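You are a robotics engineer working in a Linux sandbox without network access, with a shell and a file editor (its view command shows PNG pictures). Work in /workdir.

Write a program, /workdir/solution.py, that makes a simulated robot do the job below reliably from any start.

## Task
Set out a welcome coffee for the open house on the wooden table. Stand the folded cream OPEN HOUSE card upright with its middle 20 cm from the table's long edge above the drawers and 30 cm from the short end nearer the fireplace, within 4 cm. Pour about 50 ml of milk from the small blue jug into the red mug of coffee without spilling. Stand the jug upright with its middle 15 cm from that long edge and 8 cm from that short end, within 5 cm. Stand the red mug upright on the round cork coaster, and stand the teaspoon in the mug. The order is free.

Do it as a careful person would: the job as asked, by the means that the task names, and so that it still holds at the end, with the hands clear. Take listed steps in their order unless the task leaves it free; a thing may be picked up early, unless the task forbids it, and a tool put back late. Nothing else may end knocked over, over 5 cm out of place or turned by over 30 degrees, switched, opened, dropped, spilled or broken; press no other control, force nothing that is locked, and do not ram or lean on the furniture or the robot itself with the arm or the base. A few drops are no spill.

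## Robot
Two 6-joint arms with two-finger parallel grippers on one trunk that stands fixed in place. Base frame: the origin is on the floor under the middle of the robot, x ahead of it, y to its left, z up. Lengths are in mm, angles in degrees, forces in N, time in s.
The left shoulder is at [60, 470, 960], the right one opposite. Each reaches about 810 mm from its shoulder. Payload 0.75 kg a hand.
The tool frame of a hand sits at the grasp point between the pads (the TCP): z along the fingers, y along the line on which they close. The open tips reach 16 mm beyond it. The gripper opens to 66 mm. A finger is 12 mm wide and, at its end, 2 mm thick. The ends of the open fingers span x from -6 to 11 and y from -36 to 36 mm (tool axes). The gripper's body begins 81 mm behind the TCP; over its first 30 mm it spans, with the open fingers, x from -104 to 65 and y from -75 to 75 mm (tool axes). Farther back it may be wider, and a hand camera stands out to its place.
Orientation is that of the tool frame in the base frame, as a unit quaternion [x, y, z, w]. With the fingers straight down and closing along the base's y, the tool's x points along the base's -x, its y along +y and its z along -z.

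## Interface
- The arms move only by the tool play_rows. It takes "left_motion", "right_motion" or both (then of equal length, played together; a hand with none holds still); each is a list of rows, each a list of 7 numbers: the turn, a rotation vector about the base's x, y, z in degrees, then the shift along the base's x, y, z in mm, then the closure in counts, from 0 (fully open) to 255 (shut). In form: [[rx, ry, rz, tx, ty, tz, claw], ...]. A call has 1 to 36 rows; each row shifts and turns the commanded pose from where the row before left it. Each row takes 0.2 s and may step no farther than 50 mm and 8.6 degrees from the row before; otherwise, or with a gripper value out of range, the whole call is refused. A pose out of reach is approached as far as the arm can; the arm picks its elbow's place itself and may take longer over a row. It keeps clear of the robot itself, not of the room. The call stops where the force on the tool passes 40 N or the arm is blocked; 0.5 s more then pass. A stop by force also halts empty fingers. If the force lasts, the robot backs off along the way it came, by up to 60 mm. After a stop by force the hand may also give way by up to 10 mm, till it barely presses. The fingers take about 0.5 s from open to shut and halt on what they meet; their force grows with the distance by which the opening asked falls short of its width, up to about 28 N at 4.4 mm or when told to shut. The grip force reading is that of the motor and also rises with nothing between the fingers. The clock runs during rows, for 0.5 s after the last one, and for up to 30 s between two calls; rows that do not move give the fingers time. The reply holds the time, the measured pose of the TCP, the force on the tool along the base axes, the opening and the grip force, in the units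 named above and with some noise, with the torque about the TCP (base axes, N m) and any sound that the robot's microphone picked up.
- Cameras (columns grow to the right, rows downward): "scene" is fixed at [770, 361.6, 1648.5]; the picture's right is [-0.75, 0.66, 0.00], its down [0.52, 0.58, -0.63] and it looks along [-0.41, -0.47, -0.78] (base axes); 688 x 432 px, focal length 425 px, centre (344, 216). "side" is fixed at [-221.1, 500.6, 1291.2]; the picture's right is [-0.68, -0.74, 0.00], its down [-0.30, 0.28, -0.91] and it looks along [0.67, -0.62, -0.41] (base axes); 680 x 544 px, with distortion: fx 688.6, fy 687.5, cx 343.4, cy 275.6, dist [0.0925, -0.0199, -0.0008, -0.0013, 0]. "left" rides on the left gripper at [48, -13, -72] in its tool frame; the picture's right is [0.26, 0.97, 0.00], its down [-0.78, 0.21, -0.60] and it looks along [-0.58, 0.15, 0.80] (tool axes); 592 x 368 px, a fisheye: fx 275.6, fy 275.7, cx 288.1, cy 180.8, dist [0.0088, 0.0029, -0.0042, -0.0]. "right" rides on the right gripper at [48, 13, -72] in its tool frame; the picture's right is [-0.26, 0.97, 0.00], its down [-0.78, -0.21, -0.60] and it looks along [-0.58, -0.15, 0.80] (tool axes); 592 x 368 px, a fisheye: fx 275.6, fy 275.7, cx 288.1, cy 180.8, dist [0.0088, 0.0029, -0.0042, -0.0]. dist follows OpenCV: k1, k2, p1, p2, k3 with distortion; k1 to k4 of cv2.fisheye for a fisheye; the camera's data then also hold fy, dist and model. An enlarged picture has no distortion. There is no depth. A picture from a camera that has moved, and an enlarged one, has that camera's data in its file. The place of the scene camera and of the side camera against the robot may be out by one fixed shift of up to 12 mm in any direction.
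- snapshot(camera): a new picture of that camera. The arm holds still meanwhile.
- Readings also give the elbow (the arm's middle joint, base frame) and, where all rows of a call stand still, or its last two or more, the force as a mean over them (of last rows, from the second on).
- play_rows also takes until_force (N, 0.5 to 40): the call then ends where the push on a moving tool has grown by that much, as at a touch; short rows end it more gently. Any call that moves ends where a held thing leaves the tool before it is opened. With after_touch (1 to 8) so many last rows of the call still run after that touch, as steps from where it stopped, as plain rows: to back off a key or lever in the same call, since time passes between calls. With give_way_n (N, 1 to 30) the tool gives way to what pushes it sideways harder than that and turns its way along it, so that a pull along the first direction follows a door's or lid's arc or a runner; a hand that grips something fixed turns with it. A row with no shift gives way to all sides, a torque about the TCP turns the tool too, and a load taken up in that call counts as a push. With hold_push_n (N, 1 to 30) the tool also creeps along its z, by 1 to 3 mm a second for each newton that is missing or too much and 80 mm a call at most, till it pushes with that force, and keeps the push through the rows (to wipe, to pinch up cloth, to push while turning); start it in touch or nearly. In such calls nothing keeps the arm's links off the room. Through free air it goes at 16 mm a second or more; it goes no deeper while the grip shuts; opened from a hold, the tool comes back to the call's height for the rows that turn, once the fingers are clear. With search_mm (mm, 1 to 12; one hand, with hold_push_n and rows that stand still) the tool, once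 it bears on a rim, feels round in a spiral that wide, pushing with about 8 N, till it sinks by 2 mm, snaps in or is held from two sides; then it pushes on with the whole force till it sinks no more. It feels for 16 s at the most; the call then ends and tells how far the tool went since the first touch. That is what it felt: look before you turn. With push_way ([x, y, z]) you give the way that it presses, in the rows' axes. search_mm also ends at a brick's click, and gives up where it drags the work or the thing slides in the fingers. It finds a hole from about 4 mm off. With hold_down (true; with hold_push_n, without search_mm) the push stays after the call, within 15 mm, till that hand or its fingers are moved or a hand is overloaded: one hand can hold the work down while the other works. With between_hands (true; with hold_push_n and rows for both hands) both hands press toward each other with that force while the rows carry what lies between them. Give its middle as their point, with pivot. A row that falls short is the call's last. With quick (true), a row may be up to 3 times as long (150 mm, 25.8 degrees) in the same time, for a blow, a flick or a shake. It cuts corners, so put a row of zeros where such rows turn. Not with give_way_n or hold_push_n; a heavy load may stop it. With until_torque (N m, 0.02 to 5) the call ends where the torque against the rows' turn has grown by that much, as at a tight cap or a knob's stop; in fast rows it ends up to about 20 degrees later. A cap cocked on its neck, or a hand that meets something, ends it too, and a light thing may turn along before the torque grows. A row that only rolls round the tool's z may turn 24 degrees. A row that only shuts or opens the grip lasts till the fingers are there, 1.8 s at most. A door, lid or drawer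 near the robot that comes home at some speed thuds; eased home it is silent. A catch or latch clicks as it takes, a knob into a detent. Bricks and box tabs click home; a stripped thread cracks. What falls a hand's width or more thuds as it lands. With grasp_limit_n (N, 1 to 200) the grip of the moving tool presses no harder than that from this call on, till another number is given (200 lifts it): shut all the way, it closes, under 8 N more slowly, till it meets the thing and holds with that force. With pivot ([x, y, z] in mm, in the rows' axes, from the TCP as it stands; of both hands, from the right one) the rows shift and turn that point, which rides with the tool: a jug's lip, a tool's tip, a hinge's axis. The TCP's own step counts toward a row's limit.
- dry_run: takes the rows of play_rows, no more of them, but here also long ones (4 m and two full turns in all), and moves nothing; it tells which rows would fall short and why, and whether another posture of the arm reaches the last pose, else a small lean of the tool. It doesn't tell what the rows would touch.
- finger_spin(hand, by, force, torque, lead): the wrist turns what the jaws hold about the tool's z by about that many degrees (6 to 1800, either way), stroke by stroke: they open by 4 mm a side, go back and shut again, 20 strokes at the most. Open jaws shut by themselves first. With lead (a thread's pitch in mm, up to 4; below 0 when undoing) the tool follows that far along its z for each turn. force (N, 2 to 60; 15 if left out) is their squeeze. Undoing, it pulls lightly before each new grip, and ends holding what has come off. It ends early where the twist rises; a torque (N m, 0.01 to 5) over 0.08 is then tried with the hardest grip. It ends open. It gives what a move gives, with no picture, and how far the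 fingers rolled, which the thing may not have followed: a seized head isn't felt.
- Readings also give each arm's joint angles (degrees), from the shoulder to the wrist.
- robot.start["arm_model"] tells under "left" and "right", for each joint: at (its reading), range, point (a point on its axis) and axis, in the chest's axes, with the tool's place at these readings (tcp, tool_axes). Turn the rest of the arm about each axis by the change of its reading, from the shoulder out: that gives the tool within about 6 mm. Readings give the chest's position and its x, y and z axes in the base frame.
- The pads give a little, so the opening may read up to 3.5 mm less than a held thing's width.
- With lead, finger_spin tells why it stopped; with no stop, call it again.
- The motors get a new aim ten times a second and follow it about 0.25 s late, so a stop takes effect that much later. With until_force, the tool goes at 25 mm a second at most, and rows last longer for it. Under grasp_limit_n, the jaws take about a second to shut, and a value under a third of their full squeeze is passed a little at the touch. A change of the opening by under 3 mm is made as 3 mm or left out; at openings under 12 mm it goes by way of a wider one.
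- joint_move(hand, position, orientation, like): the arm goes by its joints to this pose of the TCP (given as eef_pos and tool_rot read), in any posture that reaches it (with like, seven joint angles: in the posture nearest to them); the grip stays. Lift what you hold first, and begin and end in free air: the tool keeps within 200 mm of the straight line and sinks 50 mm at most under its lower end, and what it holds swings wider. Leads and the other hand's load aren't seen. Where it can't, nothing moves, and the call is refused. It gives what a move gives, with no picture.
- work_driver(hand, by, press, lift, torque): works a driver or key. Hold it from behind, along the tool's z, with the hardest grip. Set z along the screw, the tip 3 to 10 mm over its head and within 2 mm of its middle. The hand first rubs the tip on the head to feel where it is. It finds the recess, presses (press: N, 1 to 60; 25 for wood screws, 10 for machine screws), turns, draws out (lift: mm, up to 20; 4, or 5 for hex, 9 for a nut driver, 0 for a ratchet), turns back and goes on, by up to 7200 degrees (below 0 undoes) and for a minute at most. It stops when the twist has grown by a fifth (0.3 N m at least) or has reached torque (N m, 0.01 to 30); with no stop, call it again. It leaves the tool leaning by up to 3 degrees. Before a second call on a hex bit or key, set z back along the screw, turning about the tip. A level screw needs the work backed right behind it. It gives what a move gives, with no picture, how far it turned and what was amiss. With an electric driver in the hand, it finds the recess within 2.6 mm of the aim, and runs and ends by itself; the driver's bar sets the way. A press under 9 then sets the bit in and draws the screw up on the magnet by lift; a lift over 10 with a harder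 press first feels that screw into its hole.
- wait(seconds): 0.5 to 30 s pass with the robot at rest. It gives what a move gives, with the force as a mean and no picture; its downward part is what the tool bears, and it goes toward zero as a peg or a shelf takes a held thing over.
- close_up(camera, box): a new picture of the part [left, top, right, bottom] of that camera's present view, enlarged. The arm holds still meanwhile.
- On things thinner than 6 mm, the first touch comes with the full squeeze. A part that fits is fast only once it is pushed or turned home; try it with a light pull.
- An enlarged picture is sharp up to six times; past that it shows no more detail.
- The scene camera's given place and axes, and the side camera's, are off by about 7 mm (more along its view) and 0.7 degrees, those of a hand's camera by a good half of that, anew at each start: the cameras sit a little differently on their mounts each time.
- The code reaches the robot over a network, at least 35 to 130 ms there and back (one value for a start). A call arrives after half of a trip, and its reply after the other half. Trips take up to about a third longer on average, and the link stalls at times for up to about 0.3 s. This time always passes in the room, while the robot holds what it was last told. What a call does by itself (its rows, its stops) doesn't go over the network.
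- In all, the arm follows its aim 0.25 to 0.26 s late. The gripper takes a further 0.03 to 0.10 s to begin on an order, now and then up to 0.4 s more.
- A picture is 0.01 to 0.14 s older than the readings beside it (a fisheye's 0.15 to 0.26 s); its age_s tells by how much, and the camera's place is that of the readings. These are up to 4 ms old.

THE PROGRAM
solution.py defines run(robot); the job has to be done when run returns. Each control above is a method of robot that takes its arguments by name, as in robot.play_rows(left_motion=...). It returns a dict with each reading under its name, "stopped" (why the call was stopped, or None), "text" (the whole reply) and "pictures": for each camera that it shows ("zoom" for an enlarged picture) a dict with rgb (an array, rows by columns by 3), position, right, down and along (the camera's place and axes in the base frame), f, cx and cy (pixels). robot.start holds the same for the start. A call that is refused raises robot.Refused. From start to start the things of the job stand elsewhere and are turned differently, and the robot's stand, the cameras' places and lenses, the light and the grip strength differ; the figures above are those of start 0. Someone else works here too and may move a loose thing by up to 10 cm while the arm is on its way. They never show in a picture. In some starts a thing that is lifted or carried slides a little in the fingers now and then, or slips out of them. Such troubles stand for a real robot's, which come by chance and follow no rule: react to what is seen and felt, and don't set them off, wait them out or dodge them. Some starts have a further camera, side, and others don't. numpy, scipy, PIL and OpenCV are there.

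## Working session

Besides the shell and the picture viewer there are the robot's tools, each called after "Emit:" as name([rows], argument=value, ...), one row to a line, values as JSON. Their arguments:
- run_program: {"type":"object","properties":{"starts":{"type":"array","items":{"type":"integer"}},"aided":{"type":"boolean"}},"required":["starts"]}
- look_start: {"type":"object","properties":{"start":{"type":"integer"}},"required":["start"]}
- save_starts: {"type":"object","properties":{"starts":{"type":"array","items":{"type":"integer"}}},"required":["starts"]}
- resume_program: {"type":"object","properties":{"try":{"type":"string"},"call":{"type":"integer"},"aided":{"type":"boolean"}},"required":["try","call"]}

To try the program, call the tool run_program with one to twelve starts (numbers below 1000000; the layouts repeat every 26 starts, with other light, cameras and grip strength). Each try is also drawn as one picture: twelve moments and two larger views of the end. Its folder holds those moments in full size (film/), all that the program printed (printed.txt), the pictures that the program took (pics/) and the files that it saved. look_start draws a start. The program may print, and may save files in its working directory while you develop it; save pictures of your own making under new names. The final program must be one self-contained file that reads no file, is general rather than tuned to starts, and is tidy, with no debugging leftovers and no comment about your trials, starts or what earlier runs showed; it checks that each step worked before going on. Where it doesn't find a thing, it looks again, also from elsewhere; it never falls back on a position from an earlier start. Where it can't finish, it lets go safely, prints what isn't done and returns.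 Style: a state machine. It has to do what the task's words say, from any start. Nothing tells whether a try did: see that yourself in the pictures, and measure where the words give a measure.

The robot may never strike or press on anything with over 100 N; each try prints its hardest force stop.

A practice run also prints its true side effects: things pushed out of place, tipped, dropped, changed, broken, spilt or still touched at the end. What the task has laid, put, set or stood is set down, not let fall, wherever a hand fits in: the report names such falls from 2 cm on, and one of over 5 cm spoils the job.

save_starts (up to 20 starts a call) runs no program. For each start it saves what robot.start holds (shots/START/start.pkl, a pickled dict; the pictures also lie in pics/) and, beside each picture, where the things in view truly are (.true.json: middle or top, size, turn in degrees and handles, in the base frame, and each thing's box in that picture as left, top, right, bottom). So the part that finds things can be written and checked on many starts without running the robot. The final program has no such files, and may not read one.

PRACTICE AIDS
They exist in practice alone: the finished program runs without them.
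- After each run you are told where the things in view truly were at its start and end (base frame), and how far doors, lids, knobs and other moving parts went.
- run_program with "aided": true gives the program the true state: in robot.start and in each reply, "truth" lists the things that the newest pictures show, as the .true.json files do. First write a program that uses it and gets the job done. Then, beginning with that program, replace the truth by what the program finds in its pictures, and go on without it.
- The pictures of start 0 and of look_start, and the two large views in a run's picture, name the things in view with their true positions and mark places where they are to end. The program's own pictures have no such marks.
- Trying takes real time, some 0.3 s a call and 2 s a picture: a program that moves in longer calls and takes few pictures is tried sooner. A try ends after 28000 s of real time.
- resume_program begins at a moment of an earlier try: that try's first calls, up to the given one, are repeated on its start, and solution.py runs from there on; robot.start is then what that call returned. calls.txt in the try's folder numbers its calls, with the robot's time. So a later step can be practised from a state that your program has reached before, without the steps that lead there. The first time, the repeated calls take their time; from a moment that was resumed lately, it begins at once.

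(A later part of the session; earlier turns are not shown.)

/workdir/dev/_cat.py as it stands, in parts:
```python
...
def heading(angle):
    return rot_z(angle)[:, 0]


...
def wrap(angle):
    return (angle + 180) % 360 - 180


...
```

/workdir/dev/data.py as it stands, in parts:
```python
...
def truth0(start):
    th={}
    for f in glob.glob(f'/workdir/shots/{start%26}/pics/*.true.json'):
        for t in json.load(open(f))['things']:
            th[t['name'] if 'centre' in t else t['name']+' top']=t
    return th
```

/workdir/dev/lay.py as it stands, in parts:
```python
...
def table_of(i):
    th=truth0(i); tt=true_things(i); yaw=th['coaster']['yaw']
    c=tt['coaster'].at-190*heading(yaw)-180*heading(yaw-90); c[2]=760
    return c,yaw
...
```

```bash
cd /workdir; cat src/60_plan.py src/65_grips.py; echo -------; cat dev/common.py dev/dbg.py dev/lib.py
```

```text
# ----------------------------------------------------------------------------
# Planning: clearances, ways through the air and places to look from.
# ----------------------------------------------------------------------------

PALM_POINTS = np.vstack(PALM)
HOVER = 60.0


def clearance(points, obstacles):
    """The least distance of the points from the things."""
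    least = 99.0
    for thing in obstacles:
        local = apply(inv(thing.T), points)
        near = local[((local - thing.shape.middle) ** 2).sum(-1) < (thing.shape.extent + 70) ** 2]
        if len(near):
            least = min(least, thing.shape.gap(near).min())
    return least


def joint_line(a, b, spacing=3.0):
    return np.linspace(a, b, int(np.abs(b - a).max() / spacing) + 2)


def viewpoints(arm, target, count):
    """Postures, as unlike as can be, from which the hand's camera looks down on a point."""
    found = []
    for distance in (290, 340, 400, 470, 550, 650):
        for tilt, toward, roll in itertools.product((0, 15, 30, 45), range(0, 360, 45), range(0, 360, 30)):
            R = tool_axes(rot(tilt * heading(toward)) @ -UP, heading(roll))
            eye = target - R @ unit([-0.4, 0, 0.9]) * distance
            T = pose(R, eye - R @ arm.camera.local[:3, 3])
            q = arm.solve(T, leeway=20)
            if q is not None and apply(T, np.vstack([PALM_POINTS, [0, 0, 16]]))[:, 2].min() > TABLE_Z + 180 and abs(q[3]) < 60:
                found.append(q)
        if len(found) > 50:
            break
    found = np.array(found).reshape(-1, 6)
    chosen = [arm.q]
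    while len(chosen) <= min(count, len(found)):
        gaps = np.linalg.norm((found[:, None] - chosen) * [2, 2, 2, 1.5, 1.5, 0.6], axis=-1)
        chosen.append(found[gaps[:, 0].argmin() if len(chosen) == 1 else gaps[:, 1:].min(1).argmax()])
    return sorted(chosen[1:], key=lambda q: q[5])


def hand_points(opening):
    return np.vstack([finger_points(opening), PALM_POINTS])


def backed(T, distance):
    return T @ pose(None, [0, 0, -distance])


def shortfall(value, least, enough):
    """A cost that is zero for a value that is enough, and forbids one under the least."""
    return np.inf if value < least else (max(0.0, enough - value) / (enough - least)) ** 2


def rest_posture(room, arm):
    """A posture beside the table in which the arm hides least from the fixed cameras."""
    spots = np.vstack([t.at + square_grid(60, 30) + [0, 0, 40] for t in room.things.values()])

    def hidden(q):
        cost = 0.002 * abs(q[0] + 10)
        for name, weight in zip(room.fixed, (1.0, 0.5)):
            lens = Picture(room.lenses[name], room.cameras[name])
            lens.hide(arm.kinematics.bodies(arm.tool(q), q, FULL_OPENING))
            cost += weight * (1 - lens.read(lens.free, lens.project(spots)).mean())
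        return cost

    return min((np.array([waist, shoulder, elbow, 0, 180 - shoulder - elbow, 0.0])
                for waist in (-34, -10, 12) for shoulder, elbow in ((-10, 92), (-32, 112))), key=hidden)


def hand_clearance(room, poses, opening, ignore=()):
    """The least distance of the hand in these poses from the things, the trunk and the table."""
    points = np.vstack([apply(T, hand_points(opening)) for T in poses])
    palm = np.vstack([apply(T, PALM_POINTS) for T in poses])
    obstacles = [t for t in room.things.values() if t not in ignore] + [room.slab]
    return min(clearance(points, obstacles), palm[:, 2].min() - TABLE_Z - 10)


def travel(room, arm, goal):
    """Take a hand that holds nothing that could spill through the air to a posture."""
    start, held = arm.q, room.riding_on(arm.hand)

    def room_on(path):
        poses = [arm.tool(q) for q in path]
        own = np.vstack([finger_points(arm.opening)] + [apply(inv(arm.hand.T) @ t.T, t.shape.cloud) for t in held])
        points = np.vstack([apply(T, own) for T in poses])
        return min(hand_clearance(room, poses, arm.opening, held), points[:, 2].min() - TABLE_Z,
                   clearance(points, [t for t in room.things.values() if t not in held]))

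    def raised(q, height):
        return np.linspace(q, q - np.array([0, 1, 0, 0, 0, 0]) * height, int(height / 3) + 2)

    ways = []
    enough = min(35, room_on([start]) - 2, room_on([goal]) - 2)
    for up, down in sorted(itertools.product((0, 8, 18, 30), repeat=2), key=sum):
        out, home = raised(start, up), raised(goal, down)[::-1]
        path = np.vstack([out, joint_line(out[-1], home[0]), home])
        ways.append((room_on(path), len(ways), path))
        if ways[-1][0] >= enough:
            break
    gap, _, path = max(ways)
    if gap < min(3, enough):
        raise Trouble(f"the {arm.name} arm finds no free way")
    arm.follow(path, 200)


def reach_cost(arm, poses):
    worst = 0.0
    for T in poses:
        q = arm.solve(T)
        if q is None:
            return np.inf
        worst = max(worst, shortfall(arm.kinematics.leeway(q), 3, 20))
    return worst


def cheapest(options, refine, limit):
    """The best of (cost, option) pairs once `refine` has added its (cost, result) to at most so many."""
    best = np.inf, None
    for k, (cost, option) in enumerate(sorted(options, key=lambda o: o[0])):
        if cost >= best[0] - 0.03 or k >= (limit if best[1] else 5 * limit):
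            break
        extra, result = refine(option)
        if cost + extra < best[0]:
            best = cost + extra, result
    return best


def sweep_cost(room, arm, thing, grip, poses, least=6, enough=22, touching=()):
    """What it costs in nearness to things and to the arm's limits to move a held thing through poses."""
    path = arm.straight([T @ grip.T for T in poses], leeway=1, spacing=20)
    if path is None:
        return np.inf
    own = room.riding_on(thing)
    hands = [arm.tool(q) for q in path]
    cloud = np.vstack([apply(inv(thing.T @ grip.T) @ t.T, t.shape.cloud) for t in own])
    others = [t for t in room.things.values() if t not in own and t not in touching] + [room.slab]
    gap = min(hand_clearance(room, hands, grip.opening, own), clearance(np.vstack([apply(T, cloud) for T in hands]), others))
    return shortfall(gap, least, enough) + shortfall(min(map(arm.kinematics.leeway, path)), 1, 18)


def carry_way(room, arm, thing, grip, start, end):
    """The cheapest way for an upright thing, as low over the table as it can be: (cost, poses)."""
    aside = np.cross(unit((end - start)[:3, 3] * [1, 1, 0]), UP)

    def way(height, detour):
        top = TABLE_Z + height
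        a, b = (shifted(T, UP * max(0, top - T[2, 3])) for T in (start, end))
        return [a, shifted(blend(a, b, 0.5), aside * detour), b]

    def refine(poses):
        return sweep_cost(room, arm, thing, grip, poses, touching=[room.things["coaster"]]), poses

    options = [((height - 20) / 40 + abs(detour) / 250, way(height, detour))
               for height in (20, 35, 75, 120) for detour in (0, 45, -45, 90, -90, 140, -140)]
    return cheapest(options, refine, len(options))


def plan_carry(room, arm, thing, grip, start, targets, limit=8):
    """Choose among (cost, pose) targets for a held thing: (cost, (target, way))."""
    def refine(T):
        hand = T @ grip.T
        own = room.riding_on(thing)
        gap = hand_clearance(room, [backed(hand, d) for d in (0, 20, 40, HOVER)], grip.opening, own)
        cost = shortfall(gap, 6, 22)
        if cost == np.inf:
            return cost, None
        extra, way = carry_way(room, arm, thing, grip, start, T)
        return cost + extra, (T, way)

    options = []
    for cost, T in targets:
        turn = abs(wrap(bearing(T[:3, 0]) - bearing(start[:3, 0])))
        options.append((cost + turn / 400 + reach_cost(arm, [T @ grip.T, backed(T @ grip.T, HOVER)]), T))
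    return cheapest(options, refine, limit)


def plan_pick(room, thing, grips, onward, limit=10):
    """Choose an arm and a grip that also suit what `onward` does with the thing: (cost, (arm, grip))."""
    options = []
    for arm, grip in itertools.product(room.arms, grips):
        T = thing.T @ grip.T
        cost = grip.cost + reach_cost(arm, [T, backed(T, HOVER), shifted(T, 30 * UP)])
        if cost < np.inf:
            gap = hand_clearance(room, [backed(T, d) for d in (0, 20, 40, HOVER)], grip.opening, [thing])
            options.append((cost + shortfall(gap, 6, 22) + onward(arm, grip, rough=True), (arm, grip)))
    return cheapest(options, lambda choice: (onward(*choice, rough=False), choice), limit)


# ----------------------------------------------------------------------------
# Where the things are held, and the poses of spoon and jug at the mug.
# ----------------------------------------------------------------------------

# The hand's pose in the thing's frame, the opening before the grasp, the range of openings that hold, a cost.
Grip = collections.namedtuple("Grip", "T opening widths cost")


def pinch(point, slant, side, at=(3.2, 0, 16)):
    """The hand closing along y and leaning toward x, with the spot `at` of its fingers on a point."""
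    R = tool_axes(rot_y(slant) @ -UP, np.array([side, 0.0, 0]))
    return pose(R, point - R @ at)


def mug_grips():
    """By the rim, clear of the coffee."""
    return [Grip(pose(rot_z(turn + 90)) @ pinch([-0.18 * slant, -37, 74], slant, side), 26, (2, 9), abs(slant) / 80)
            for turn in range(50, 311, 20) for slant in (0, 15, -15, 30, -30) for side in (1, -1)]


def jug_grips():
    """By the top of the handle, with the edges of the fingers along the wall so that the jug cannot swing."""
    return [Grip(pinch([32.8, 0, 60], 9.7, -1, (8.1, 0, 16)), 30, (8, 17), 0.0),
            Grip(pinch([32.6, 0, 60], 15.4, 1, (-1.7, 0, 16)), 30, (8, 17), 1.0)]


def card_grips():
    """By the ridge."""
    return [Grip(pinch([x * np.sign(slant), 0, 43], slant, side), 30, (0.3, 16), abs(slant) / 100 + x / 60)
            for slant in (0, 15, -15, 30, -30, 42, -42, 52, -52) for x in ((0, 18) if abs(slant) > 25 else (0,))
            for side in (1, -1)]


def spoon_grips():
    """Near the end of the handle, with the tips down on the table."""
    return [Grip(pinch([98, 0, 0], slant, side, (8.1 if side > 0 else -1.7, 0, 16)), 26, (4, 13), abs(slant - 30) / 40)
            for slant in (34, 28, 20, 10, 0) for side in (1, -1)]


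def spoon_in_mug(turn, slope=26.0, foot=24.0):
    """The spoon's pose in the mug's frame, with its tip on the bottom and its handle leaning toward `turn`."""
    R = rot_y(slope - 90)
    return pose(rot_z(turn)) @ pose(R, [-foot, 0, 8] - R @ SHAPES["spoon"].spine(-22))


def pouring(mug, side, tilt):
    """The jug's pose when it is tilted over a mug, coming from the bearing `side`."""
    R = rot_z(side) @ rot_y(-tilt)
    out = np.interp(tilt, (0, 15, 30, 60), (54, 35, 19, 17))
    above = np.interp(tilt, (0, 15, 30, 45, 60), (18, 30, 38, 20, 15))
    return pose(R, mug[:3, 3] + out * heading(side) + (MUG.height + above) * UP - R @ [-39.0, 0, 100])


-------
def survey(robot,which=('left','right'),count=4):
    link=Link(robot); room=Room(link)
    room.locate_roughly([room.masked('scene',room.lenses['scene'])])
    for arm in link.arms: travel(room,arm,rest_posture(room,arm))
    room.observe([])
    for arm in link.arms:
        if arm.name not in which: continue
        mid=np.median([t.at for t in room.things.values()],0)+[0,0,20]
        views=viewpoints(arm,mid,count); pics=[]
        for q in views[:0:-1]:
            travel(room,arm,q); pics.append(room.picture(arm.name))
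        ok=room.calibrate_mount(arm,pics)
        for q in views:
            travel(room,arm,q); pics=room.observe([arm],10)
        say(arm.name,'mount',ok,arm.camera.value,errs(room,robot.start['truth']),arm.joints.value)
        if arm.name=='right' or len(which)>1: travel(room,arm,rest_posture(room,arm))
    return link,room
def tru(link,name):
    r=link.call('snapshot',camera='scene')
    t=[t for t in r.get('truth',[]) if t['name']==NAMES[name] and 'centre' in t]
    return t[0] if t else None
def report(room,arm,name,tag,pics=False):
    p=room.observe([arm]); t=tru(room.link,name); th=room.things[name]
    if pics: dump(p,room.things.values(),tag)
    say('  ',tag,'w',arm.opening,'est lean %.1f z %.1f'%(lean(th.T),th.at[2]),'true',t and (t['tilt'],t['foot_top_z'],t['centre'],t['yaw']),'grip',twist_between(arm.grip0,th.local) if arm.load else '','slack',arm.hand.value)
def try_grip(room,arm,name,G,opening,tag,tilts=(),lift=20,force=200):
    thing=room.things[name]; opts=[]
    for k,g in enumerate(G):
        T=thing.T@g; qs=[arm.solve(x,5) for x in(T,backed(T,60),shifted(T,[0,0,lift]))]
        if all(q is not None for q in qs):
            c=hand_clearance(room,[T,backed(T,30),backed(T,60)],opening,[thing])
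            if c>8: opts.append((min(c,25)+min(min(arm.kinematics.leeway(q) for q in qs),25),k))
    if not opts: say(tag,'no option'); return
    g=G[max(opts)[1]]; say(tag,'option',max(opts),'self',clearance(apply(thing.T@g,hand_points(opening)),[thing]))
    travel(room,arm,arm.solve(backed(thing.T@g,60))); arm.set_fingers(66); room.observe([arm]); arm.set_fingers(opening)
    T=thing.T@g; arm.go([backed(T,20)],60,1.2); arm.go([T],30,1.0); report(room,arm,name,'open',True)
    say('   off',twist_between(thing.T@g,arm.hand.T),'q',arm.q)
    arm.set_fingers(0,force); say('   force',room.link.last[arm.name+'_finger_force']); T0=thing.T
    thing.place(thing.T,arm.hand); arm.load=thing; arm.grip0=thing.local; report(room,arm,name,'shut')
    H=arm.hand.T; arm.go([shifted(H,[0,0,lift])],25,2); report(room,arm,name,'up',True)
    room.link.call('wait',seconds=25); report(room,arm,name,'later')
    for a in tilts:
        try: arm.go([shifted(T0,[0,0,lift+15])@pose(rot_y(-a))@inv(thing.local)],25,2); report(room,arm,name,'tilt%d'%a)
        except Trouble as e: say('   ',e)
    arm.go([shifted(T0,[0,0,12])@inv(thing.local)],25,2); report(room,arm,name,'low')
    arm.go([shifted(T0,[0,0,-2])@inv(thing.local)],15,learn=False); report(room,arm,name,'down')
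    arm.set_fingers(opening); thing.place(standing(thing.at,thing.yaw,TABLE_Z),room.table); arm.load=None
    arm.go([backed(arm.hand.T,60)],40); report(room,arm,name,'off')
def handle_grips(x,z,a):
    zz=np.array([-math.sin(math.radians(a)),0,-math.cos(math.radians(a))])
    return [pose(tool_axes(zz,s*np.array([1.,0,-1])),[x,0,z]) for s in(1,-1)]
def rim_grips(r,z,skip=()):
    return [pose(rot_z(a))@pose(tool_axes(-UP,np.array([0,s*1.,0])),[r,0,z]) for a in range(45,316,15) if not any(abs(wrap(a-k))<45 for k in skip) for s in(1,-1)]
def braced(side,tip_z,gap):
    r=np.interp(tip_z,*JUG.profile[1:-1].T)
    corner,slope=((-1.7,18.5),(8.1,12.8))[side<0]
    a=slope+math.degrees(math.atan2(31-r,98.5-tip_z))
    R=tool_axes(rot_y(a)@-UP,np.array([side*1.,0,0]))
    return [pose(R,np.array([r+gap-0.5,0,tip_z])-R@[corner,0,16])]
def pick(room,arm,name,grip,press=0):
    thing=room.things[name]
    travel(room,arm,arm.solve(backed(thing.T@grip.T,HOVER))); arm.set_fingers(66); room.observe([arm]); arm.set_fingers(grip.opening)
    T=thing.T@grip.T; arm.go([backed(T,20)],60,1.2)
    if press: arm.go([shifted(T,4*UP)],30,1.0); arm.go([shifted(T,-press*UP)],15,learn=False)
    else: arm.go([T],30,1.0)
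    report(room,arm,name,'open',True); say('   off',twist_between(thing.T@grip.T,arm.hand.T),'q',arm.q)
    arm.set_fingers(0); thing.place(thing.T,arm.hand); arm.load=thing; arm.grip0=thing.local; report(room,arm,name,'shut')
    arm.go([shifted(arm.hand.T,[0,0,20])],25,2); report(room,arm,name,'up',True)
def held(arm,grip): return grip._replace(T=inv(arm.load.local))
def put(room,arm,name,grip,targets):
    thing=room.things[name]; g=held(arm,grip); c,(T,way)=plan_carry(room,arm,thing,g,standing(thing.at,thing.yaw,thing.at[2]),targets); say('carry',c,[w[:3,3] for w in way])
    arm.go([w@g.T for w in way],60,2); report(room,arm,name,'over',True); g=held(arm,grip)
    arm.go([shifted(T,6*UP)@g.T],25,1.5); arm.go([shifted(T,-2*UP)@g.T],15,learn=False); report(room,arm,name,'down')
    arm.set_fingers(grip.opening); thing.place(standing(thing.at,thing.yaw,T[2,3]),room.table); arm.load=None
    arm.go([backed(arm.hand.T,60)],40); report(room,arm,name,'off',True); say('   miss',thing.at-T[:3,3])
def move(room,name,grips,targets):
    thing=room.things[name]; t0=time.process_time()
    def onward(arm,grip,rough):
        if rough: return min(c+reach_cost(arm,[T@grip.T]) for c,T in targets[::3])
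        return plan_carry(room,arm,thing,grip,thing.T,targets,3)[0]
    c,(arm,grip)=plan_pick(room,thing,grips,onward); say(name,'plan',c,arm.name,grip.T[:3,3],grip.T[:3,2],time.process_time()-t0)
    pick(room,arm,name,grip); put(room,arm,name,grip,targets); return arm
import pickle, time
np.set_printoptions(precision=1, suppress=True, linewidth=220)
NAMES={'jug':'milk jug','mug':'mug','card':'open house sign','coaster':'coaster','spoon':'teaspoon'}
_LOG=open('log.txt','w')
def say(*a):
    print(*a,file=_LOG,flush=True)
def true_pose(n,t):
    c=np.array(t['centre']); y=t['yaw']
    if n=='mug': c=c-18.6*heading(y)
    if n=='jug': c=c-18.9*heading(y)
    if n=='spoon': c=c+48*heading(y); y+=180
    return standing(c,y,t['foot_top_z'][0])
def draw(pic,things,scale=1,mask=True):
    im=np.clip(pic.rgb[:,:,::-1],0,255).astype(np.uint8).copy()
    if mask: im[pic.free<0.5]=im[pic.free<0.5]*0.85+[25,0,25]
    for t in things:
        for k,p,n in t.outline(pic.eye):
            for x,y in np.round(pic.project(p)).astype(int):
                if 0<=x<im.shape[1] and 0<=y<im.shape[0]: im[y,x]=(0,255,0)
    return im
_N=[0]
def dump(pics,things,tag=''):
    ims=[draw(p,things) for p in pics]; h=max(i.shape[0] for i in ims)
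    cv2.imwrite('v%03d%s.jpg'%(_N[0],tag),np.hstack([np.pad(i,((0,h-i.shape[0]),(0,0),(0,0))) for i in ims])); _N[0]+=1
def errs(room,truth):
    th={t['name']:t for t in truth if 'centre' in t}; out=''
    for n,t in room.things.items():
        if NAMES[n] in th:
            T=true_pose(n,th[NAMES[n]]); out+=' %s(%4.1f %4.1f %4.1f)'%(n[:3],*(t.at-T[:3,3])[:2],wrap((t.yaw-bearing(T[:3,0]))*360/max(t.shape.turns,1))*t.shape.turns/360)
    return out
def ratios(room):
    return ' '.join(n[:3]+':'+','.join('%.1f/%.1f'%tuple(x) for x in s.sum(0)) for n,s in room.shares.items())
import glob, os, sys, pickle, json, time
_src=''.join(open(f).read() for f in sorted(glob.glob('/workdir/src/[0-8]*.py')))
open('/workdir/dev/_cat.py','w').write(_src) if not os.path.exists('/workdir/dev/_cat.py') or open('/workdir/dev/_cat.py').read()!=_src else None
from _cat import *
from data import *
from mont import mont
np.set_printoptions(precision=1,suppress=True,linewidth=200)
NAMES={'jug':'milk jug','mug':'mug','card':'open house sign','coaster':'coaster','spoon':'teaspoon'}
def true_pose(n,t):
    c=np.array(t['centre']); y=t['yaw']
    if n=='mug': c=c-18.6*heading(y)
    if n=='jug': c=c-18.9*heading(y)
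    if n=='spoon': c=c+48*heading(y); y+=180
    return standing(c,y,t['foot_top_z'][0])
def true_things(start):
    th=truth0(start); return {n:Thing(SHAPES[n],true_pose(n,th[m])) for n,m in NAMES.items()}
def draw(pic,things,scale=1,crop=None,mask=True):
    im=np.clip(pic.rgb[:,:,::-1],0,255).astype(np.uint8).copy()
    if mask: im[pic.free<0.5]=im[pic.free<0.5]*0.8+[40,0,40]
    im=cv2.resize(im,None,fx=scale,fy=scale,interpolation=cv2.INTER_CUBIC)
    for t in things:
        for k,p,n in t.outline(pic.eye):
            if not len(p): continue
            for u in (pic.project(p)+.5)*scale-.5:
                x,y=np.round(u).astype(int)
                if 0<=x<im.shape[1] and 0<=y<im.shape[0]: im[y:y+1+(scale>1),x:x+1+(scale>1)]=(0,255,0)
    return im
from scipy.spatial.transform import Rotation
def readT(r,h): return pose(Rotation.from_quat(r[h+'_tool_rot']).as_matrix(), r[h+'_eef_pos'])
def readq(r,h): return np.array(r[h+'_joint angles'])[[0,1,3,4,5,6]]
def start_of(i): return pickle.load(open(f'/workdir/shots/{i}/start.pkl','rb'))
```

```bash
cd /workdir; for f in e4 e6 e8 e9 lev2 z1 lay p1; do echo "------- $f"; cat dev/$f.py; done; python dev/lay.py 2>&1 | head -40
```

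```text
------- e4
def run(robot):
    link=Link(robot); room=Room(link); t0=time.process_time(); truth=robot.start.get('truth',[])
    for arm in link.arms:
        arm.go([shifted(arm.hand.T,[0,0,30])],150); arm.follow(joint_line(arm.q,HOME),200)
    room.locate_roughly(); say(errs(room,truth))
    room.observe([]); say(errs(room,truth),room.moved,ratios(room))
    keep=[]
    for arm in link.arms:
        mid=np.median([t.at for t in room.things.values()],0)+[0,0,20]
        views=viewpoints(arm,mid,4); pics=[]
        for q in views[:0:-1]:
            arm.follow(joint_line(arm.q,q),220); pics.append(room.picture(arm.name))
        ok=room.calibrate_mount(arm,pics); say(arm.name,'mount',ok,arm.camera.value,room.tipshare.ravel())
        for q in views:
            arm.follow(joint_line(arm.q,q),220); arm.settle(q,1.5); e=arm.q-q; pics=room.observe([arm],10); keep.append(pics[0]); dump(pics,room.things.values())
            say(arm.name[0],q.astype(int),e,errs(room,truth),arm.joints.value,arm.hand.value[3:],room.moved); say('      ',ratios(room))
        arm.follow(joint_line(arm.q,HOME),220)
    keep+=[room.picture(n) for n in room.fixed]
    t1=time.process_time()
    sc,T=find_corner(keep,np.array([t.at for t in room.things.values()]),[t for t in room.things.values() if t.shape.height>30]+[room.slab])
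    c=[t for t in truth if t['name']=='coaster' and 'centre' in t][0]; y=c['yaw']
    say('corner',sc,apply(inv(T),room.things['coaster'].at),bearing(T[:3,0])-y,time.process_time()-t1,t1-t0,link.last.get('t'))
    for p in keep: p.camera=None; p.tints={}; p.rgb=p.rgb.astype(np.uint8); p.free=p.free.astype(np.uint8)
    pickle.dump(dict(log=link.log,pics=[p.__dict__ for p in keep],things={n:t.T for n,t in room.things.items()}),open('log.pkl','wb'))
------- e6
def run(robot):
    link,room=survey(robot,('left',)); arm,other=link.arms; th=room.things; co=th['coaster']; mug=th['mug']; sp=th['spoon']; jug=th['jug']
    opts=[]
    def onward(a,g,rough): return min(reach_cost(a,[mug.T@spoon_in_mug(b)@g.T,shifted(mug.T@spoon_in_mug(b)@g.T,110*UP)])+abs(wrap(b))/200 for b in range(0,360,20)) if rough else 0
    c,(arm,g)=plan_pick(room,sp,spoon_grips(),onward); say('spoon plan',c,g.T[:3,2])
    pick(room,arm,'spoon',g,2.5); g=held(arm,g)
    b=min(range(0,360,20),key=lambda b:reach_cost(arm,[mug.T@spoon_in_mug(b)@g.T,shifted(mug.T@spoon_in_mug(b)@g.T,110*UP)])+abs(wrap(b))/200); say('b',b)
    arm.go([shifted(arm.hand.T,80*UP)],80); travel(room,arm,arm.solve(shifted(mug.T@spoon_in_mug(b)@g.T,110*UP))); report(room,arm,'spoon','over',True); g=held(arm,g)
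    T=mug.T@spoon_in_mug(b)@g.T; arm.go([shifted(T,110*UP)],40,1.5); arm.go([shifted(T,10*UP)],50,1.5); arm.go([T],15,learn=False); report(room,arm,'spoon','in',True)
    arm.set_fingers(26); arm.load=None; sp.put(spoon_in_mug(b,34,29),mug); arm.go([backed(arm.hand.T,60)],40); report(room,arm,'spoon','off',True)
    u=heading(45); v=heading(-45)
    if 0: move(room,'card',card_grips(),[(0,standing(co.at+10*u+120*v,y,760)) for y in range(0,360,15)])
    move(room,'mug',mug_grips(),[(abs(wrap(y+35))/100,standing(co.at,y,766)) for y in range(0,360,15)])
    report(room,arm,'spoon','moved')
    g=jug_grips()[0]; pick(room,arm,'jug',g); g=held(arm,g)
    sides=[(sweep_cost(room,arm,jug,g,[pouring(mug.T,s,t) for t in range(0,81,10)],3,10),s) for s in range(0,360,15)]; say([(round(c,2),s) for c,s in sides if c<9]); side=min(sides)[1]
    c,way=carry_way(room,arm,jug,g,standing(jug.at,jug.yaw,jug.at[2]),pouring(mug.T,side,0)); say(c)
    arm.go([w@g.T for w in way],60,2)
    top=mug.at+80*UP; best=[]
    for d,el,az,roll in itertools.product((260,330,400),(35,45),range(-130,-60,10),range(0,360,45)):
        look=-(heading(az)*math.cos(math.radians(el))+UP*math.sin(math.radians(el))); R=rot(look*roll)@tool_axes(look,UP)@tool_axes(unit([-0.4,0,0.9]),np.array([1.,0,0])).T
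        T=pose(R,top-look*d-R@other.camera.local[:3,3]); q=other.solve(T,10)
        if q is not None and apply(T,hand_points(66))[:,2].min()>900: best.append((d+abs(az+85)+abs(q[3]),len(best),q))
    travel(room,other,min(best)[2]); say('observer',min(best)); room.observe([arm,other],10); zs=[]
    for t in [0,15,30]+list(range(34,76,4))+[45,30,15,0]:
        g=held(arm,g); arm.go([pouring(mug.T,side,t)@g.T],25,2); r=link.call('wait',seconds=2); p=room.observe([arm,other]); tr=tru(link,'jug')
        say('tilt',t,'est %.1f'%lean(jug.T),tr and tr['tilt'],'lip',apply(inv(mug.T)@jug.T,[-39,0,100]),twist_between(arm.grip0,jug.local),r['text'][r['text'].find('ound')-1:][:80] if 'ound' in r['text'] else '')
        if t in(0,50,70): dump(p,th.values(),'pour')
        f=mug.at+box_points((-50,50),(-50,50),(60,110),999)
        for cam in(other.name,'scene','side'):
            z=room.picture(cam,f)
            if z: zs.append((t,cam,{k:(v.astype(np.uint8) if k in('rgb','free') else v) for k,v in z.__dict__.items() if k not in('camera','tints')},{n:x.T for n,x in th.items()}))
    pickle.dump(zs,open('zs.pkl','wb')); say([t for t in link.last['truth'] if 'mug' in t['name'] or 'jug' in t['name']])
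    travel(room,other,rest_posture(room,other))
    put(room,arm,'jug',g,[(0,standing(co.at-45*u-105*v,y,760)) for y in range(0,360,15)])
    pickle.dump(link.log,open('log.pkl','wb'))
------- e8
from scipy.spatial.distance import cdist
def arm_points(a,q):
    T,p,_=a.kinematics.chain(np.array(q)); return np.vstack([apply(T,hand_points(66))[::5], polyline(p[1:4],25)])
def run(robot):
    link,room=survey(robot,('left',)); arm,other=link.arms; th=room.things; co=th['coaster']; mug=th['mug']; sp=th['spoon']; jug=th['jug']
    u=heading(45); v=heading(-45)
    kind=0 if th['card'].at[1]<-40 else 1 if th['card'].at[1]>20 else 2
    move(room,'mug',mug_grips(),[(abs(wrap(y+35))/100,standing(co.at,y,766)) for y in range(0,360,15)])
    def rim(turn,slant,side): return Grip(pose(rot_z(turn + 90)) @ pinch([-0.18 * slant, -28.3, 74], slant, side), 26, (2, 9), 0)
    G=[[rim(t,0,s) for t in(40,-40) for s in(1,-1)],[rim(t,-20*np.sign(t),s) for t in(40,-40) for s in(1,-1)],[Grip(pinch([29.8, 0, 60], 4, -1, (8.1, 0, 16)), 30, (8, 17), 0.0)]][kind]
    def onward(a,g,rough): return 0 if rough else min(sweep_cost(room,a,jug,g,[pouring(mug.T,s,t) for t in range(0,91,15)],3,10) for s in range(0,360,15))
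    c,(arm,g)=plan_pick(room,jug,G,onward); say('slant',kind,c,g.T); pick(room,arm,'jug',g); g=held(arm,g)
    sides=[(sweep_cost(room,arm,jug,g,[pouring(mug.T,s,t) for t in range(0,91,10)],3,10),s) for s in range(0,360,15)]; say([(round(float(c),2),s) for c,s in sides if c<9]); side=min(sides)[1]
    c,way=carry_way(room,arm,jug,g,standing(jug.at,jug.yaw,jug.at[2]),pouring(mug.T,side,0)); say(c)
    arm.go([w@g.T for w in way],60,2)
    swept=np.vstack([arm_points(arm,q) for q in arm.straight([pouring(mug.T,side,t)@g.T for t in range(0,101,10)],-20,40)])
    top=mug.at+80*UP; best=[]
    for d,el,az,roll in itertools.product((330,400,470),(35,45),range(-150,-40,10),range(0,360,45)):
        look=-(heading(az)*math.cos(math.radians(el))+UP*math.sin(math.radians(el))); R=rot(look*roll)@tool_axes(look,UP)@tool_axes(unit([-0.4,0,0.9]),np.array([1.,0,0])).T
        T=pose(R,top-look*d-R@other.camera.local[:3,3]); q=other.solve(T,10)
        if q is not None and apply(T,hand_points(66))[:,2].min()>900:
            gap=cdist(arm_points(other,q),swept).min()
            if gap>100: best.append((d/3-3*abs(wrap(az-side-180))+abs(q[3]),len(best),q,d,el,az,gap))
    travel(room,other,min(best)[2]); say('observer',min(best)); room.observe([arm,other],10); zs=[]
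    for t in [0,30,45]+list(range(54,79,4))+[45,30,15,0]:
        g=held(arm,g); arm.go([pouring(mug.T,side,t)@g.T],25,2); r=link.call('wait',seconds=2); p=room.observe([arm,other]); tr=tru(link,'jug')
        say('tilt',t,'est %.1f'%lean(jug.T),tr and tr['tilt'],'lip',apply(inv(mug.T)@jug.T,[-39,0,100]),twist_between(arm.grip0,jug.local),'w',arm.opening,r['text'][r['text'].find('ound')-1:][:80] if 'ound' in r['text'] else '')
        if t in(0,50,70): dump(p,th.values(),'pour')
        f=mug.at+box_points((-50,50),(-50,50),(60,110),999)
        for cam in(other.name,'scene','side',arm.name):
            if cam not in room.cameras: continue
            z=room.picture(cam,f if cam!=arm.name else None)
            if z: zs.append((t,cam,{k:(v.astype(np.uint8) if k in('rgb','free') else v) for k,v in z.__dict__.items() if k not in('camera','tints')},{n:x.T for n,x in th.items()}))
        pickle.dump(zs,open('zs.pkl','wb'))
    say([t for t in link.last['truth'] if 'mug' in t['name'] or 'jug' in t['name']])
    travel(room,other,rest_posture(room,other))
    put(room,arm,'jug',g,[(0,standing(co.at-45*u-105*v,y,760)) for y in range(0,360,15)])
------- e9
def card_grip(slant,roll,side,x=0,z=43):
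    return pose(None,[0,0,z+3])@pose(rot_x(roll))@pinch([x,0,-3],slant,side)
def run(robot):
    link,room=survey(robot,('right',)); arm=link.arms[1]; card=room.things['card']
    for slant,roll,force,z in((30,0,4,34),(30,0,8,34),(30,0,14,34),(50,0,6,34),(25,20,5,34),(30,0,2,34),(45,15,5,38)):
        G=[card_grip(s*slant,r*roll,side,0,z) for s in(1,-1) for r in(1,-1) for side in(1,-1)]
        say('=====',slant,roll,force,z)
        try: try_grip(room,arm,'card',G,40,'c',(),20,force)
        except Trouble as e:
            say(e); arm.set_fingers(40); arm.load=None; card.place(standing(card.at,card.yaw,760),room.table); arm.go([backed(arm.hand.T,60)],40); room.observe([arm])
------- lev2
from lib import *
from lev import pic_of
LEVELS=np.arange(30,88,0.25)
def refit(p,T):
    p.camera=Placed(p.T); mug=Thing(MUG,T); b=Belief(); b.admit(mug,[0.3,0.3,1,2,2,2]); adjust(b,[p],[mug],(4,2.5,1.5,1)); return mug
def waterline(p,mug,blockers,R=35.5):
    eye=apply(inv(mug.T),p.eye)
    ring=np.array([R*heading(bearing(eye)+a) for a in range(116,245,4)])
    z=np.r_[LEVELS[0]-1:LEVELS[-1]+1.1:0.25]
    wall=ring+z[:,None,None]*UP
    mouth=wall+(eye-wall)*((MUG.height-wall[...,2])/(eye[2]-wall[...,2]))[...,None]
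    W=apply(mug.T,wall); px=p.project(W)
    seen=(np.hypot(mouth[...,0],mouth[...,1])<R-1.5)&(p.read(p.free,px)>0.99)
    for b in blockers: seen&=~np.repeat(b.hides(W[::8].reshape(-1,3),p.eye).reshape(-1,len(ring)),8,0)[:len(z)]
    r,g,b=np.moveaxis(np.log(p.read(p.rgb,px)+20),-1,0); warm=r-b
    if not seen[-24:].any(): return 0*LEVELS
    white=np.median(warm[-24:][seen[-24:]])
    step=np.clip(np.maximum((warm[:-8]-warm[8:])/0.25,(b[8:]-b[:-8])/0.8),0,1)
    step*=np.clip(1.6-np.abs(warm[8:]-white)/0.2,0,1)*seen[8:]*seen[:-8]
    return step.mean(1)
def peak(sc,lo=0,hi=99):
    sc=sc*(LEVELS>lo)*(LEVELS<hi); i=sc.argmax(); w=np.maximum(sc-0.6*sc[i],0)*(abs(LEVELS-LEVELS[i])<2)
    return w@LEVELS/max(w.sum(),1e-9),sc[i],sc[abs(LEVELS-LEVELS[i])>2.5].max()
if __name__=='__main__':
  for run in sys.argv[1:]:
    zs=pickle.load(open(run+'/zs.pkl','rb')); print(run); tot=0
    for t,cam,d,T in zs:
        if t in(15,42,46,50): continue
        if cam=='right': print('%2d'%t,end=' '); tot=0
        p=pic_of(d); mug=refit(p,T['mug']); sc=waterline(p,mug,[Thing(JUG,T['jug'])]); tot=tot+sc
        print(cam[:2],'%4.1f %.2f/%.2f |'%peak(sc),end=' ')
        if cam=='left': print('  ALL %.1f %.2f/%.2f'%peak(tot))
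------- z1
from lib import *
zs=pickle.load(open(sys.argv[1]+'/zs.pkl','rb')); cams=sys.argv[2].split(','); ims=[]
for cam in cams:
    L=[z for z in zs if z[1]==cam]
    for k in eval(sys.argv[3]):
        z=L[k]; im=z[2]['rgb'][:,:,::-1]; im=cv2.resize(im,(320,int(320*im.shape[0]/im.shape[1]))); im=np.pad(im,((0,max(0,260-im.shape[0])),(0,0),(0,0)))[:260].copy()
        cv2.putText(im,'%s %d'%(cam,z[0]),(4,16),0,0.5,(0,255,255),1); ims.append(im)
n=len(eval(sys.argv[3]))
n=n if n<=6 else (n+1)//2
cv2.imwrite('/workdir/m1.png',np.vstack([np.hstack(ims[i:i+n]) for i in range(0,len(ims),n)]))
------- lay
from lib import *
def table_of(i):
    th=truth0(i); tt=true_things(i); yaw=th['coaster']['yaw']
    c=tt['coaster'].at-190*heading(yaw)-180*heading(yaw-90); c[2]=760
    return c,yaw
if __name__=='__main__':
  for i in range(26):
    tt=true_things(i); c,yaw=table_of(i)
    uv=lambda t:((t.at-c)@heading(yaw),(t.at-c)@heading(yaw-90),wrap(t.yaw-yaw))
    print('%2d'%i,'%3.0f'%yaw,'c(%3.0f,%4.0f)'%tuple(c[:2]),' '.join('%s(%3.0f,%4.0f,%4.0f|%3.0f,%3.0f)'%(n[:3],*tt[n].at[:2],tt[n].yaw,*uv(tt[n])[:2]) for n in tt if n!='coaster'))
------- p1
from lib import *
from lay import table_of
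class FakeRobot:
    def __init__(s,st): s.start=st
for st in (2,5,0,14,19,21):
    link=Link(FakeRobot(start_of(st))); room=Room(link); room.things=true_things(st); th=room.things; c,yaw=table_of(st)
    card=th['card']; print(st,card.at,card.yaw)
    for arm in link.arms:
        out=[]
        for g in card_grips():
            T=card.T@g.T; q=arm.solve(T,-30)
            rc=reach_cost(arm,[T,backed(T,HOVER),shifted(T,30*UP)])
            if rc<9: out.append('%3.0f/%d:%.1f,%.0f'%(math.degrees(math.asin(-g.T[0,2])),np.sign(g.T[0,0]),rc,hand_clearance(room,[backed(T,d) for d in(0,20,40,60)],g.opening,[card])))
        print(arm.name,out)
print(link.arms[0].kinematics.__dict__)
 0  45 c(261, 120) jug(368, 113,  45| 70, 80) mug(467,  28, 135| 80,211) car(566, -91, 117| 66,365) spo(468, 267, -45|250, 42)
 1  45 c(191, 191) jug(269, 171, 131| 41, 69) mug(377,  56,  53| 36,226) car(521,  -9, -14| 92,374) spo(397, 338, -45|249, 41)
 2  45 c(226, 226) jug(332, 219,  45| 69, 80) mug(390,  99,  52| 26,205) car(468,  35,  46| 36,306) spo(433, 373, -45|250, 42)
 3  45 c(191, 191) jug(284, 191,-141| 65, 65) mug(368, 122, -48| 76,173) car(478, -54, 140| 29,376) spo(397, 338, -45|249, 41)
 4  45 c(191, 120) jug(257, 127,  59| 51, 42) mug(343,  21,  49| 37,177) car(551, -50,   2|134,374) spo(397, 267, -45|249, 41)
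 5  45 c(191, 191) jug(297, 184,  45| 69, 80) mug(380,  89, -48| 61,205) car(533, -60,  23| 64,419) spo(397, 338, -45|249, 41)
 6  45 c(191, 191) jug(277, 211,  59| 75, 47) mug(333, 112, -37| 45,156) car(548,   5, 120|121,384) spo(397, 338, -45|249, 41)
 7   0 c(270,   0) jug(294, -41,  -3| 24, 41) mug(318,-187,-102| 48,187) car(383,-368, 159|113,368) spo(520, -42, -90|250, 42)
 8  45 c(191, 191) jug(259, 192,  39| 49, 47) mug(400,  35, 108| 37,257) car(474, -49, -42| 30,370) spo(397, 338, -45|249, 41)
 9  45 c(191, 191) jug(273, 170,  41| 42, 73) mug(384,  91,-164| 66,207) car(494, -35, -76| 54,374) spo(397, 338, -45|249, 41)
10  45 c(191, 191) jug(282, 168, 132| 48, 80) mug(393,  46,  83| 40,245) car(496, -23,  44| 64,367) spo(397, 338, -45|249, 41)
11   0 c(270,   0) jug(338, -61,  14| 68, 61) mug(346,-170,-107| 76,170) car(323,-362,-177| 53,362) spo(520, -42, -90|250, 42)
12  45 c(191, 191) jug(297, 184,  45| 69, 80) mug(384,  94,-166| 68,204) car(482, -13, -67| 61,350) spo(397, 338, -45|249, 41)
13  45 c(191, 191) jug(270, 172,  93| 42, 69) mug(373, 100, -31| 64,193) car(598,  33, -19|176,399) spo(397, 338, -45|249, 41)
14  45 c(191, 191) jug(252, 213,  44| 59, 28) mug(486,  19,-125| 87,330) car(569, -89, -25| 69,465) spo(397, 338, -45|249, 41)
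15  45 c(191, 262) jug(297, 254,  45| 69, 80) mug(353, 156,  14| 39,190) car(549,  53,  13|105,401) spo(397, 409, -45|249, 41)
16  45 c(191, 191) jug(286, 192,-149| 68, 66) mug(388,  54, 127| 42,236) car(583,  20,-111|156,398) spo(397, 338, -45|249, 41)
17  45 c(191, 191) jug(289, 187,  45| 66, 72) mug(360,  97, -30| 53,185) car(487, -23,-145| 58,360) spo(397, 338, -45|249, 41)
18  45 c(191, 191) jug(274, 174, 109| 47, 70) mug(353,  78, -28| 34,194) car(564,  -1,   0|128,399) spo(397, 338, -45|249, 41)
19  45 c(191, 191) jug(241, 195,  37| 38, 32) mug(315, 108,  53| 29,146) car(600, -28,-173|134,444) spo(397, 338, -45|249, 41)
20  45 c(191, 191) jug(278, 202,-130| 70, 53) mug(341, 114, -23| 52,160) car(500,  13, 158| 92,344) spo(397, 338, -45|249, 41)
21  45 c(226, 226) jug(319, 232,  41| 69, 61) mug(452,  62,  -5| 44,276) car(663, 126, -61|238,379) spo(433, 373, -45|250, 42)
22  45 c(226, 226) jug(308, 215,  73| 50, 66) mug(404,  91,  59| 31,221) car(560,  47,-157|109,362) spo(433, 373, -45|250, 42)
23  45 c(191, 262) jug(277, 299, -51| 87, 35) mug(424,  88, -13| 42,287) car(614,  80, 120|170,427) spo(397, 409, -45|249, 41)
24  45 c(191, 191) jug(297, 184,  45| 69, 80) mug(396,  99, 135| 80,210) car(461,  16,  57| 67,314) spo(397, 338, -45|249, 41)
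25  45 c(191, 191) jug(244, 194,  45| 39, 35) mug(396,  99, 135| 80,210) car(441,  32,-133| 64,289) spo(397, 338, -45|249, 41)
```

View /workdir/start0/pics/000_scene.png

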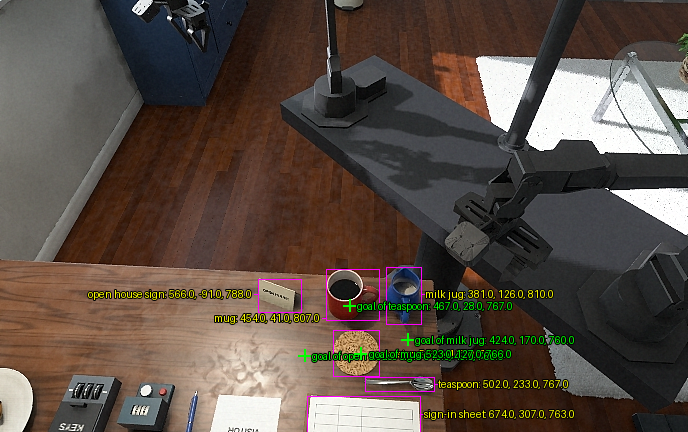

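```bash
cd /workdir/dev; cat data.py mont.py; OMP_NUM_THREADS=1 python - <<'E'
from lib import *
from lay import table_of
for i in (0,7,13,21):
    c,yaw=table_of(i); print('--',i)
    for n,t in truth0(i).items():
        if 'centre' in t:
            p=np.array(t['centre'])-c
            print('%-22s u %4.0f v %4.0f z %4.0f'%(n,p@heading(yaw),p@heading(yaw-90),p[2]),t.get('size'),'yaw %.0f'%wrap(t['yaw']-yaw),t.get('foot_top_z'))
E
ls ../runs; ls ../runs/012* | head -60
```

```text
import pickle, glob, json, numpy as np
def load(d): return pickle.load(open(d+'/log.pkl','rb'))
def truth0(start):
    th={}
    for f in glob.glob(f'/workdir/shots/{start%26}/pics/*.true.json'):
        for t in json.load(open(f))['things']:
            th[t['name'] if 'centre' in t else t['name']+' top']=t
    return th
import sys, cv2, numpy as np
def mont(files, cols, out, scale=1.0, labels=None):
    ims=[cv2.imread(f) if isinstance(f,str) else f for f in files]
    ims=[cv2.resize(i,None,fx=scale,fy=scale,interpolation=cv2.INTER_AREA if scale<1 else cv2.INTER_CUBIC) for i in ims]
    h=max(i.shape[0] for i in ims); w=max(i.shape[1] for i in ims)
    rows=(len(ims)+cols-1)//cols
    M=np.zeros((rows*h,cols*w,3),np.uint8)
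    for k,i in enumerate(ims):
        r,c=divmod(k,cols); M[r*h:r*h+i.shape[0],c*w:c*w+i.shape[1]]=i
        if labels: cv2.putText(M,str(labels[k]),(c*w+4,r*h+16),0,0.5,(0,255,255),1)
    cv2.imwrite(out,M)
if __name__=='__main__':
    mont(sys.argv[4:],int(sys.argv[2]),sys.argv[1],float(sys.argv[3]),[f[-28:] for f in sys.argv[4:]])
-- 0
open house sign        u   66 v  365 z   28 [90.0, 46.0, 55.0] yaw 72 [760.0, 815.0]
milk jug               u   89 v   80 z   50 [115.0, 75.0, 100.0] yaw 0 [760.0, 860.0]
mug                    u   80 v  192 z   47 [116.0, 78.0, 95.0] yaw 90 [760.0, 855.0]
teaspoon               u  250 v   90 z    7 [140.0, 29.0, 14.0] yaw 90 [760.0, 774.0]
coaster                u  190 v  180 z    3 [100.0, 100.0, 6.0] yaw 0 [760.0, 766.0]
003_start2
004_start15
004_start22
005_start11
005_start27
005_start3
005_start37
005_start4
005_start7
006_start13
006_start14
007_start3
007_start7
008_start5
009_start5
010_start5
011_start2
012_start5
013_start5
014_start12
014_start2
014_start5
015_start12
015_start2
015_start5
016_start5
017_start5
calls.txt
film
film.png
log.txt
pics
printed.txt
solution.py
v000open.jpg
v001up.jpg
v002over.jpg
v003in.jpg
v004off.jpg
v005open.jpg
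v006up.jpg
v007over.jpg
v008off.jpg
v009open.jpg
v010up.jpg
v011pour.jpg
v012pour.jpg
v013pour.jpg
v014pour.jpg
zs.pklTraceback (most recent call last):
  File "<stdin>", line 8, in <module>
KeyError: 'yaw'
```

```bash
cd /workdir/dev; OMP_NUM_THREADS=1 python - <<'E'
from lib import *
from lay import table_of
for i in (0,7,13):
    c,yaw=table_of(i); print('--',i)
    for n,t in truth0(i).items():
        if 'centre' in t:
            p=np.array(t['centre'])-c
            print('%-22s u %4.0f v %4.0f z %4.0f'%(n,p@heading(yaw),p@heading(yaw-90),p[2]),t.get('size'),'yaw %.0f'%wrap(t.get('yaw',0)-yaw),t.get('foot_top_z'))
        else: print(n,{k:v for k,v in t.items() if k!='box'})
E
cd ../runs/012_start5; python ../../dev/mont.py /workdir/m1.png 1 0.8 v000open.jpg v001up.jpg v002over.jpg v003in.jpg v004off.jpg; grep -i "reach" calls.txt | head -3
```

```text
-- 0
open house sign        u   66 v  365 z   28 [90.0, 46.0, 55.0] yaw 72 [760.0, 815.0]
milk jug               u   89 v   80 z   50 [115.0, 75.0, 100.0] yaw 0 [760.0, 860.0]
mug                    u   80 v  192 z   47 [116.0, 78.0, 95.0] yaw 90 [760.0, 855.0]
coaster top {'name': 'coaster', 'top': [523.0, 127.0, 766.0], 'size': [80.0, 80.0], 'yaw': 45.0}
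teaspoon               u  250 v   90 z    7 [140.0, 29.0, 14.0] yaw 90 [760.0, 774.0]
coffee mug top {'name': 'coffee mug', 'top': [467.0, 28.0, 767.0], 'size': [51.0, 51.0], 'yaw': 135.0}
coaster                u  190 v  180 z    3 [100.0, 100.0, 6.0] yaw 0 [760.0, 766.0]
sign-in sheet          u  424 v  159 z    3 None yaw -45 None
-- 7
open house sign        u  113 v  368 z   28 [90.0, 46.0, 55.0] yaw 159 [760.0, 815.0]
milk jug               u   43 v   42 z   50 [115.0, 75.0, 100.0] yaw -3 [760.0, 860.0]
mug                    u   44 v  205 z   47 [116.0, 78.0, 95.0] yaw -102 [760.0, 855.0]
coaster top {'name': 'coaster', 'top': [460.0, -180.0, 766.0], 'size': [80.0, 80.0], 'yaw': 0.0}
teaspoon               u  250 v   90 z    7 [140.0, 29.0, 14.0] yaw 90 [760.0, 774.0]
coffee mug top {'name': 'coffee mug', 'top': [318.0, -187.0, 767.0], 'size': [51.0, 51.0], 'yaw': -102.0}
coaster                u  190 v  180 z    3 [100.0, 100.0, 6.0] yaw 0 [760.0, 766.0]
-- 13
open house sign        u  176 v  399 z   28 [90.0, 46.0, 55.0] yaw -64 [760.0, 815.0]
milk jug               u   55 v   55 z   50 [115.0, 75.0, 100.0] yaw 48 [760.0, 860.0]
mug                    u   68 v  211 z   47 [116.0, 78.0, 95.0] yaw -76 [760.0, 855.0]
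coaster top {'name': 'coaster', 'top': [453.0, 198.0, 766.0], 'size': [80.0, 80.0], 'yaw': 45.0}
teaspoon               u  249 v   89 z    7 [140.0, 29.0, 14.0] yaw 90 [760.0, 774.0]
coffee mug top {'name': 'coffee mug', 'top': [373.0, 99.0, 767.0], 'size': [51.0, 51.0], 'yaw': -31.0}
coaster                u  190 v  180 z    3 [100.0, 100.0, 6.0] yaw 0 [760.0, 766.0]
```

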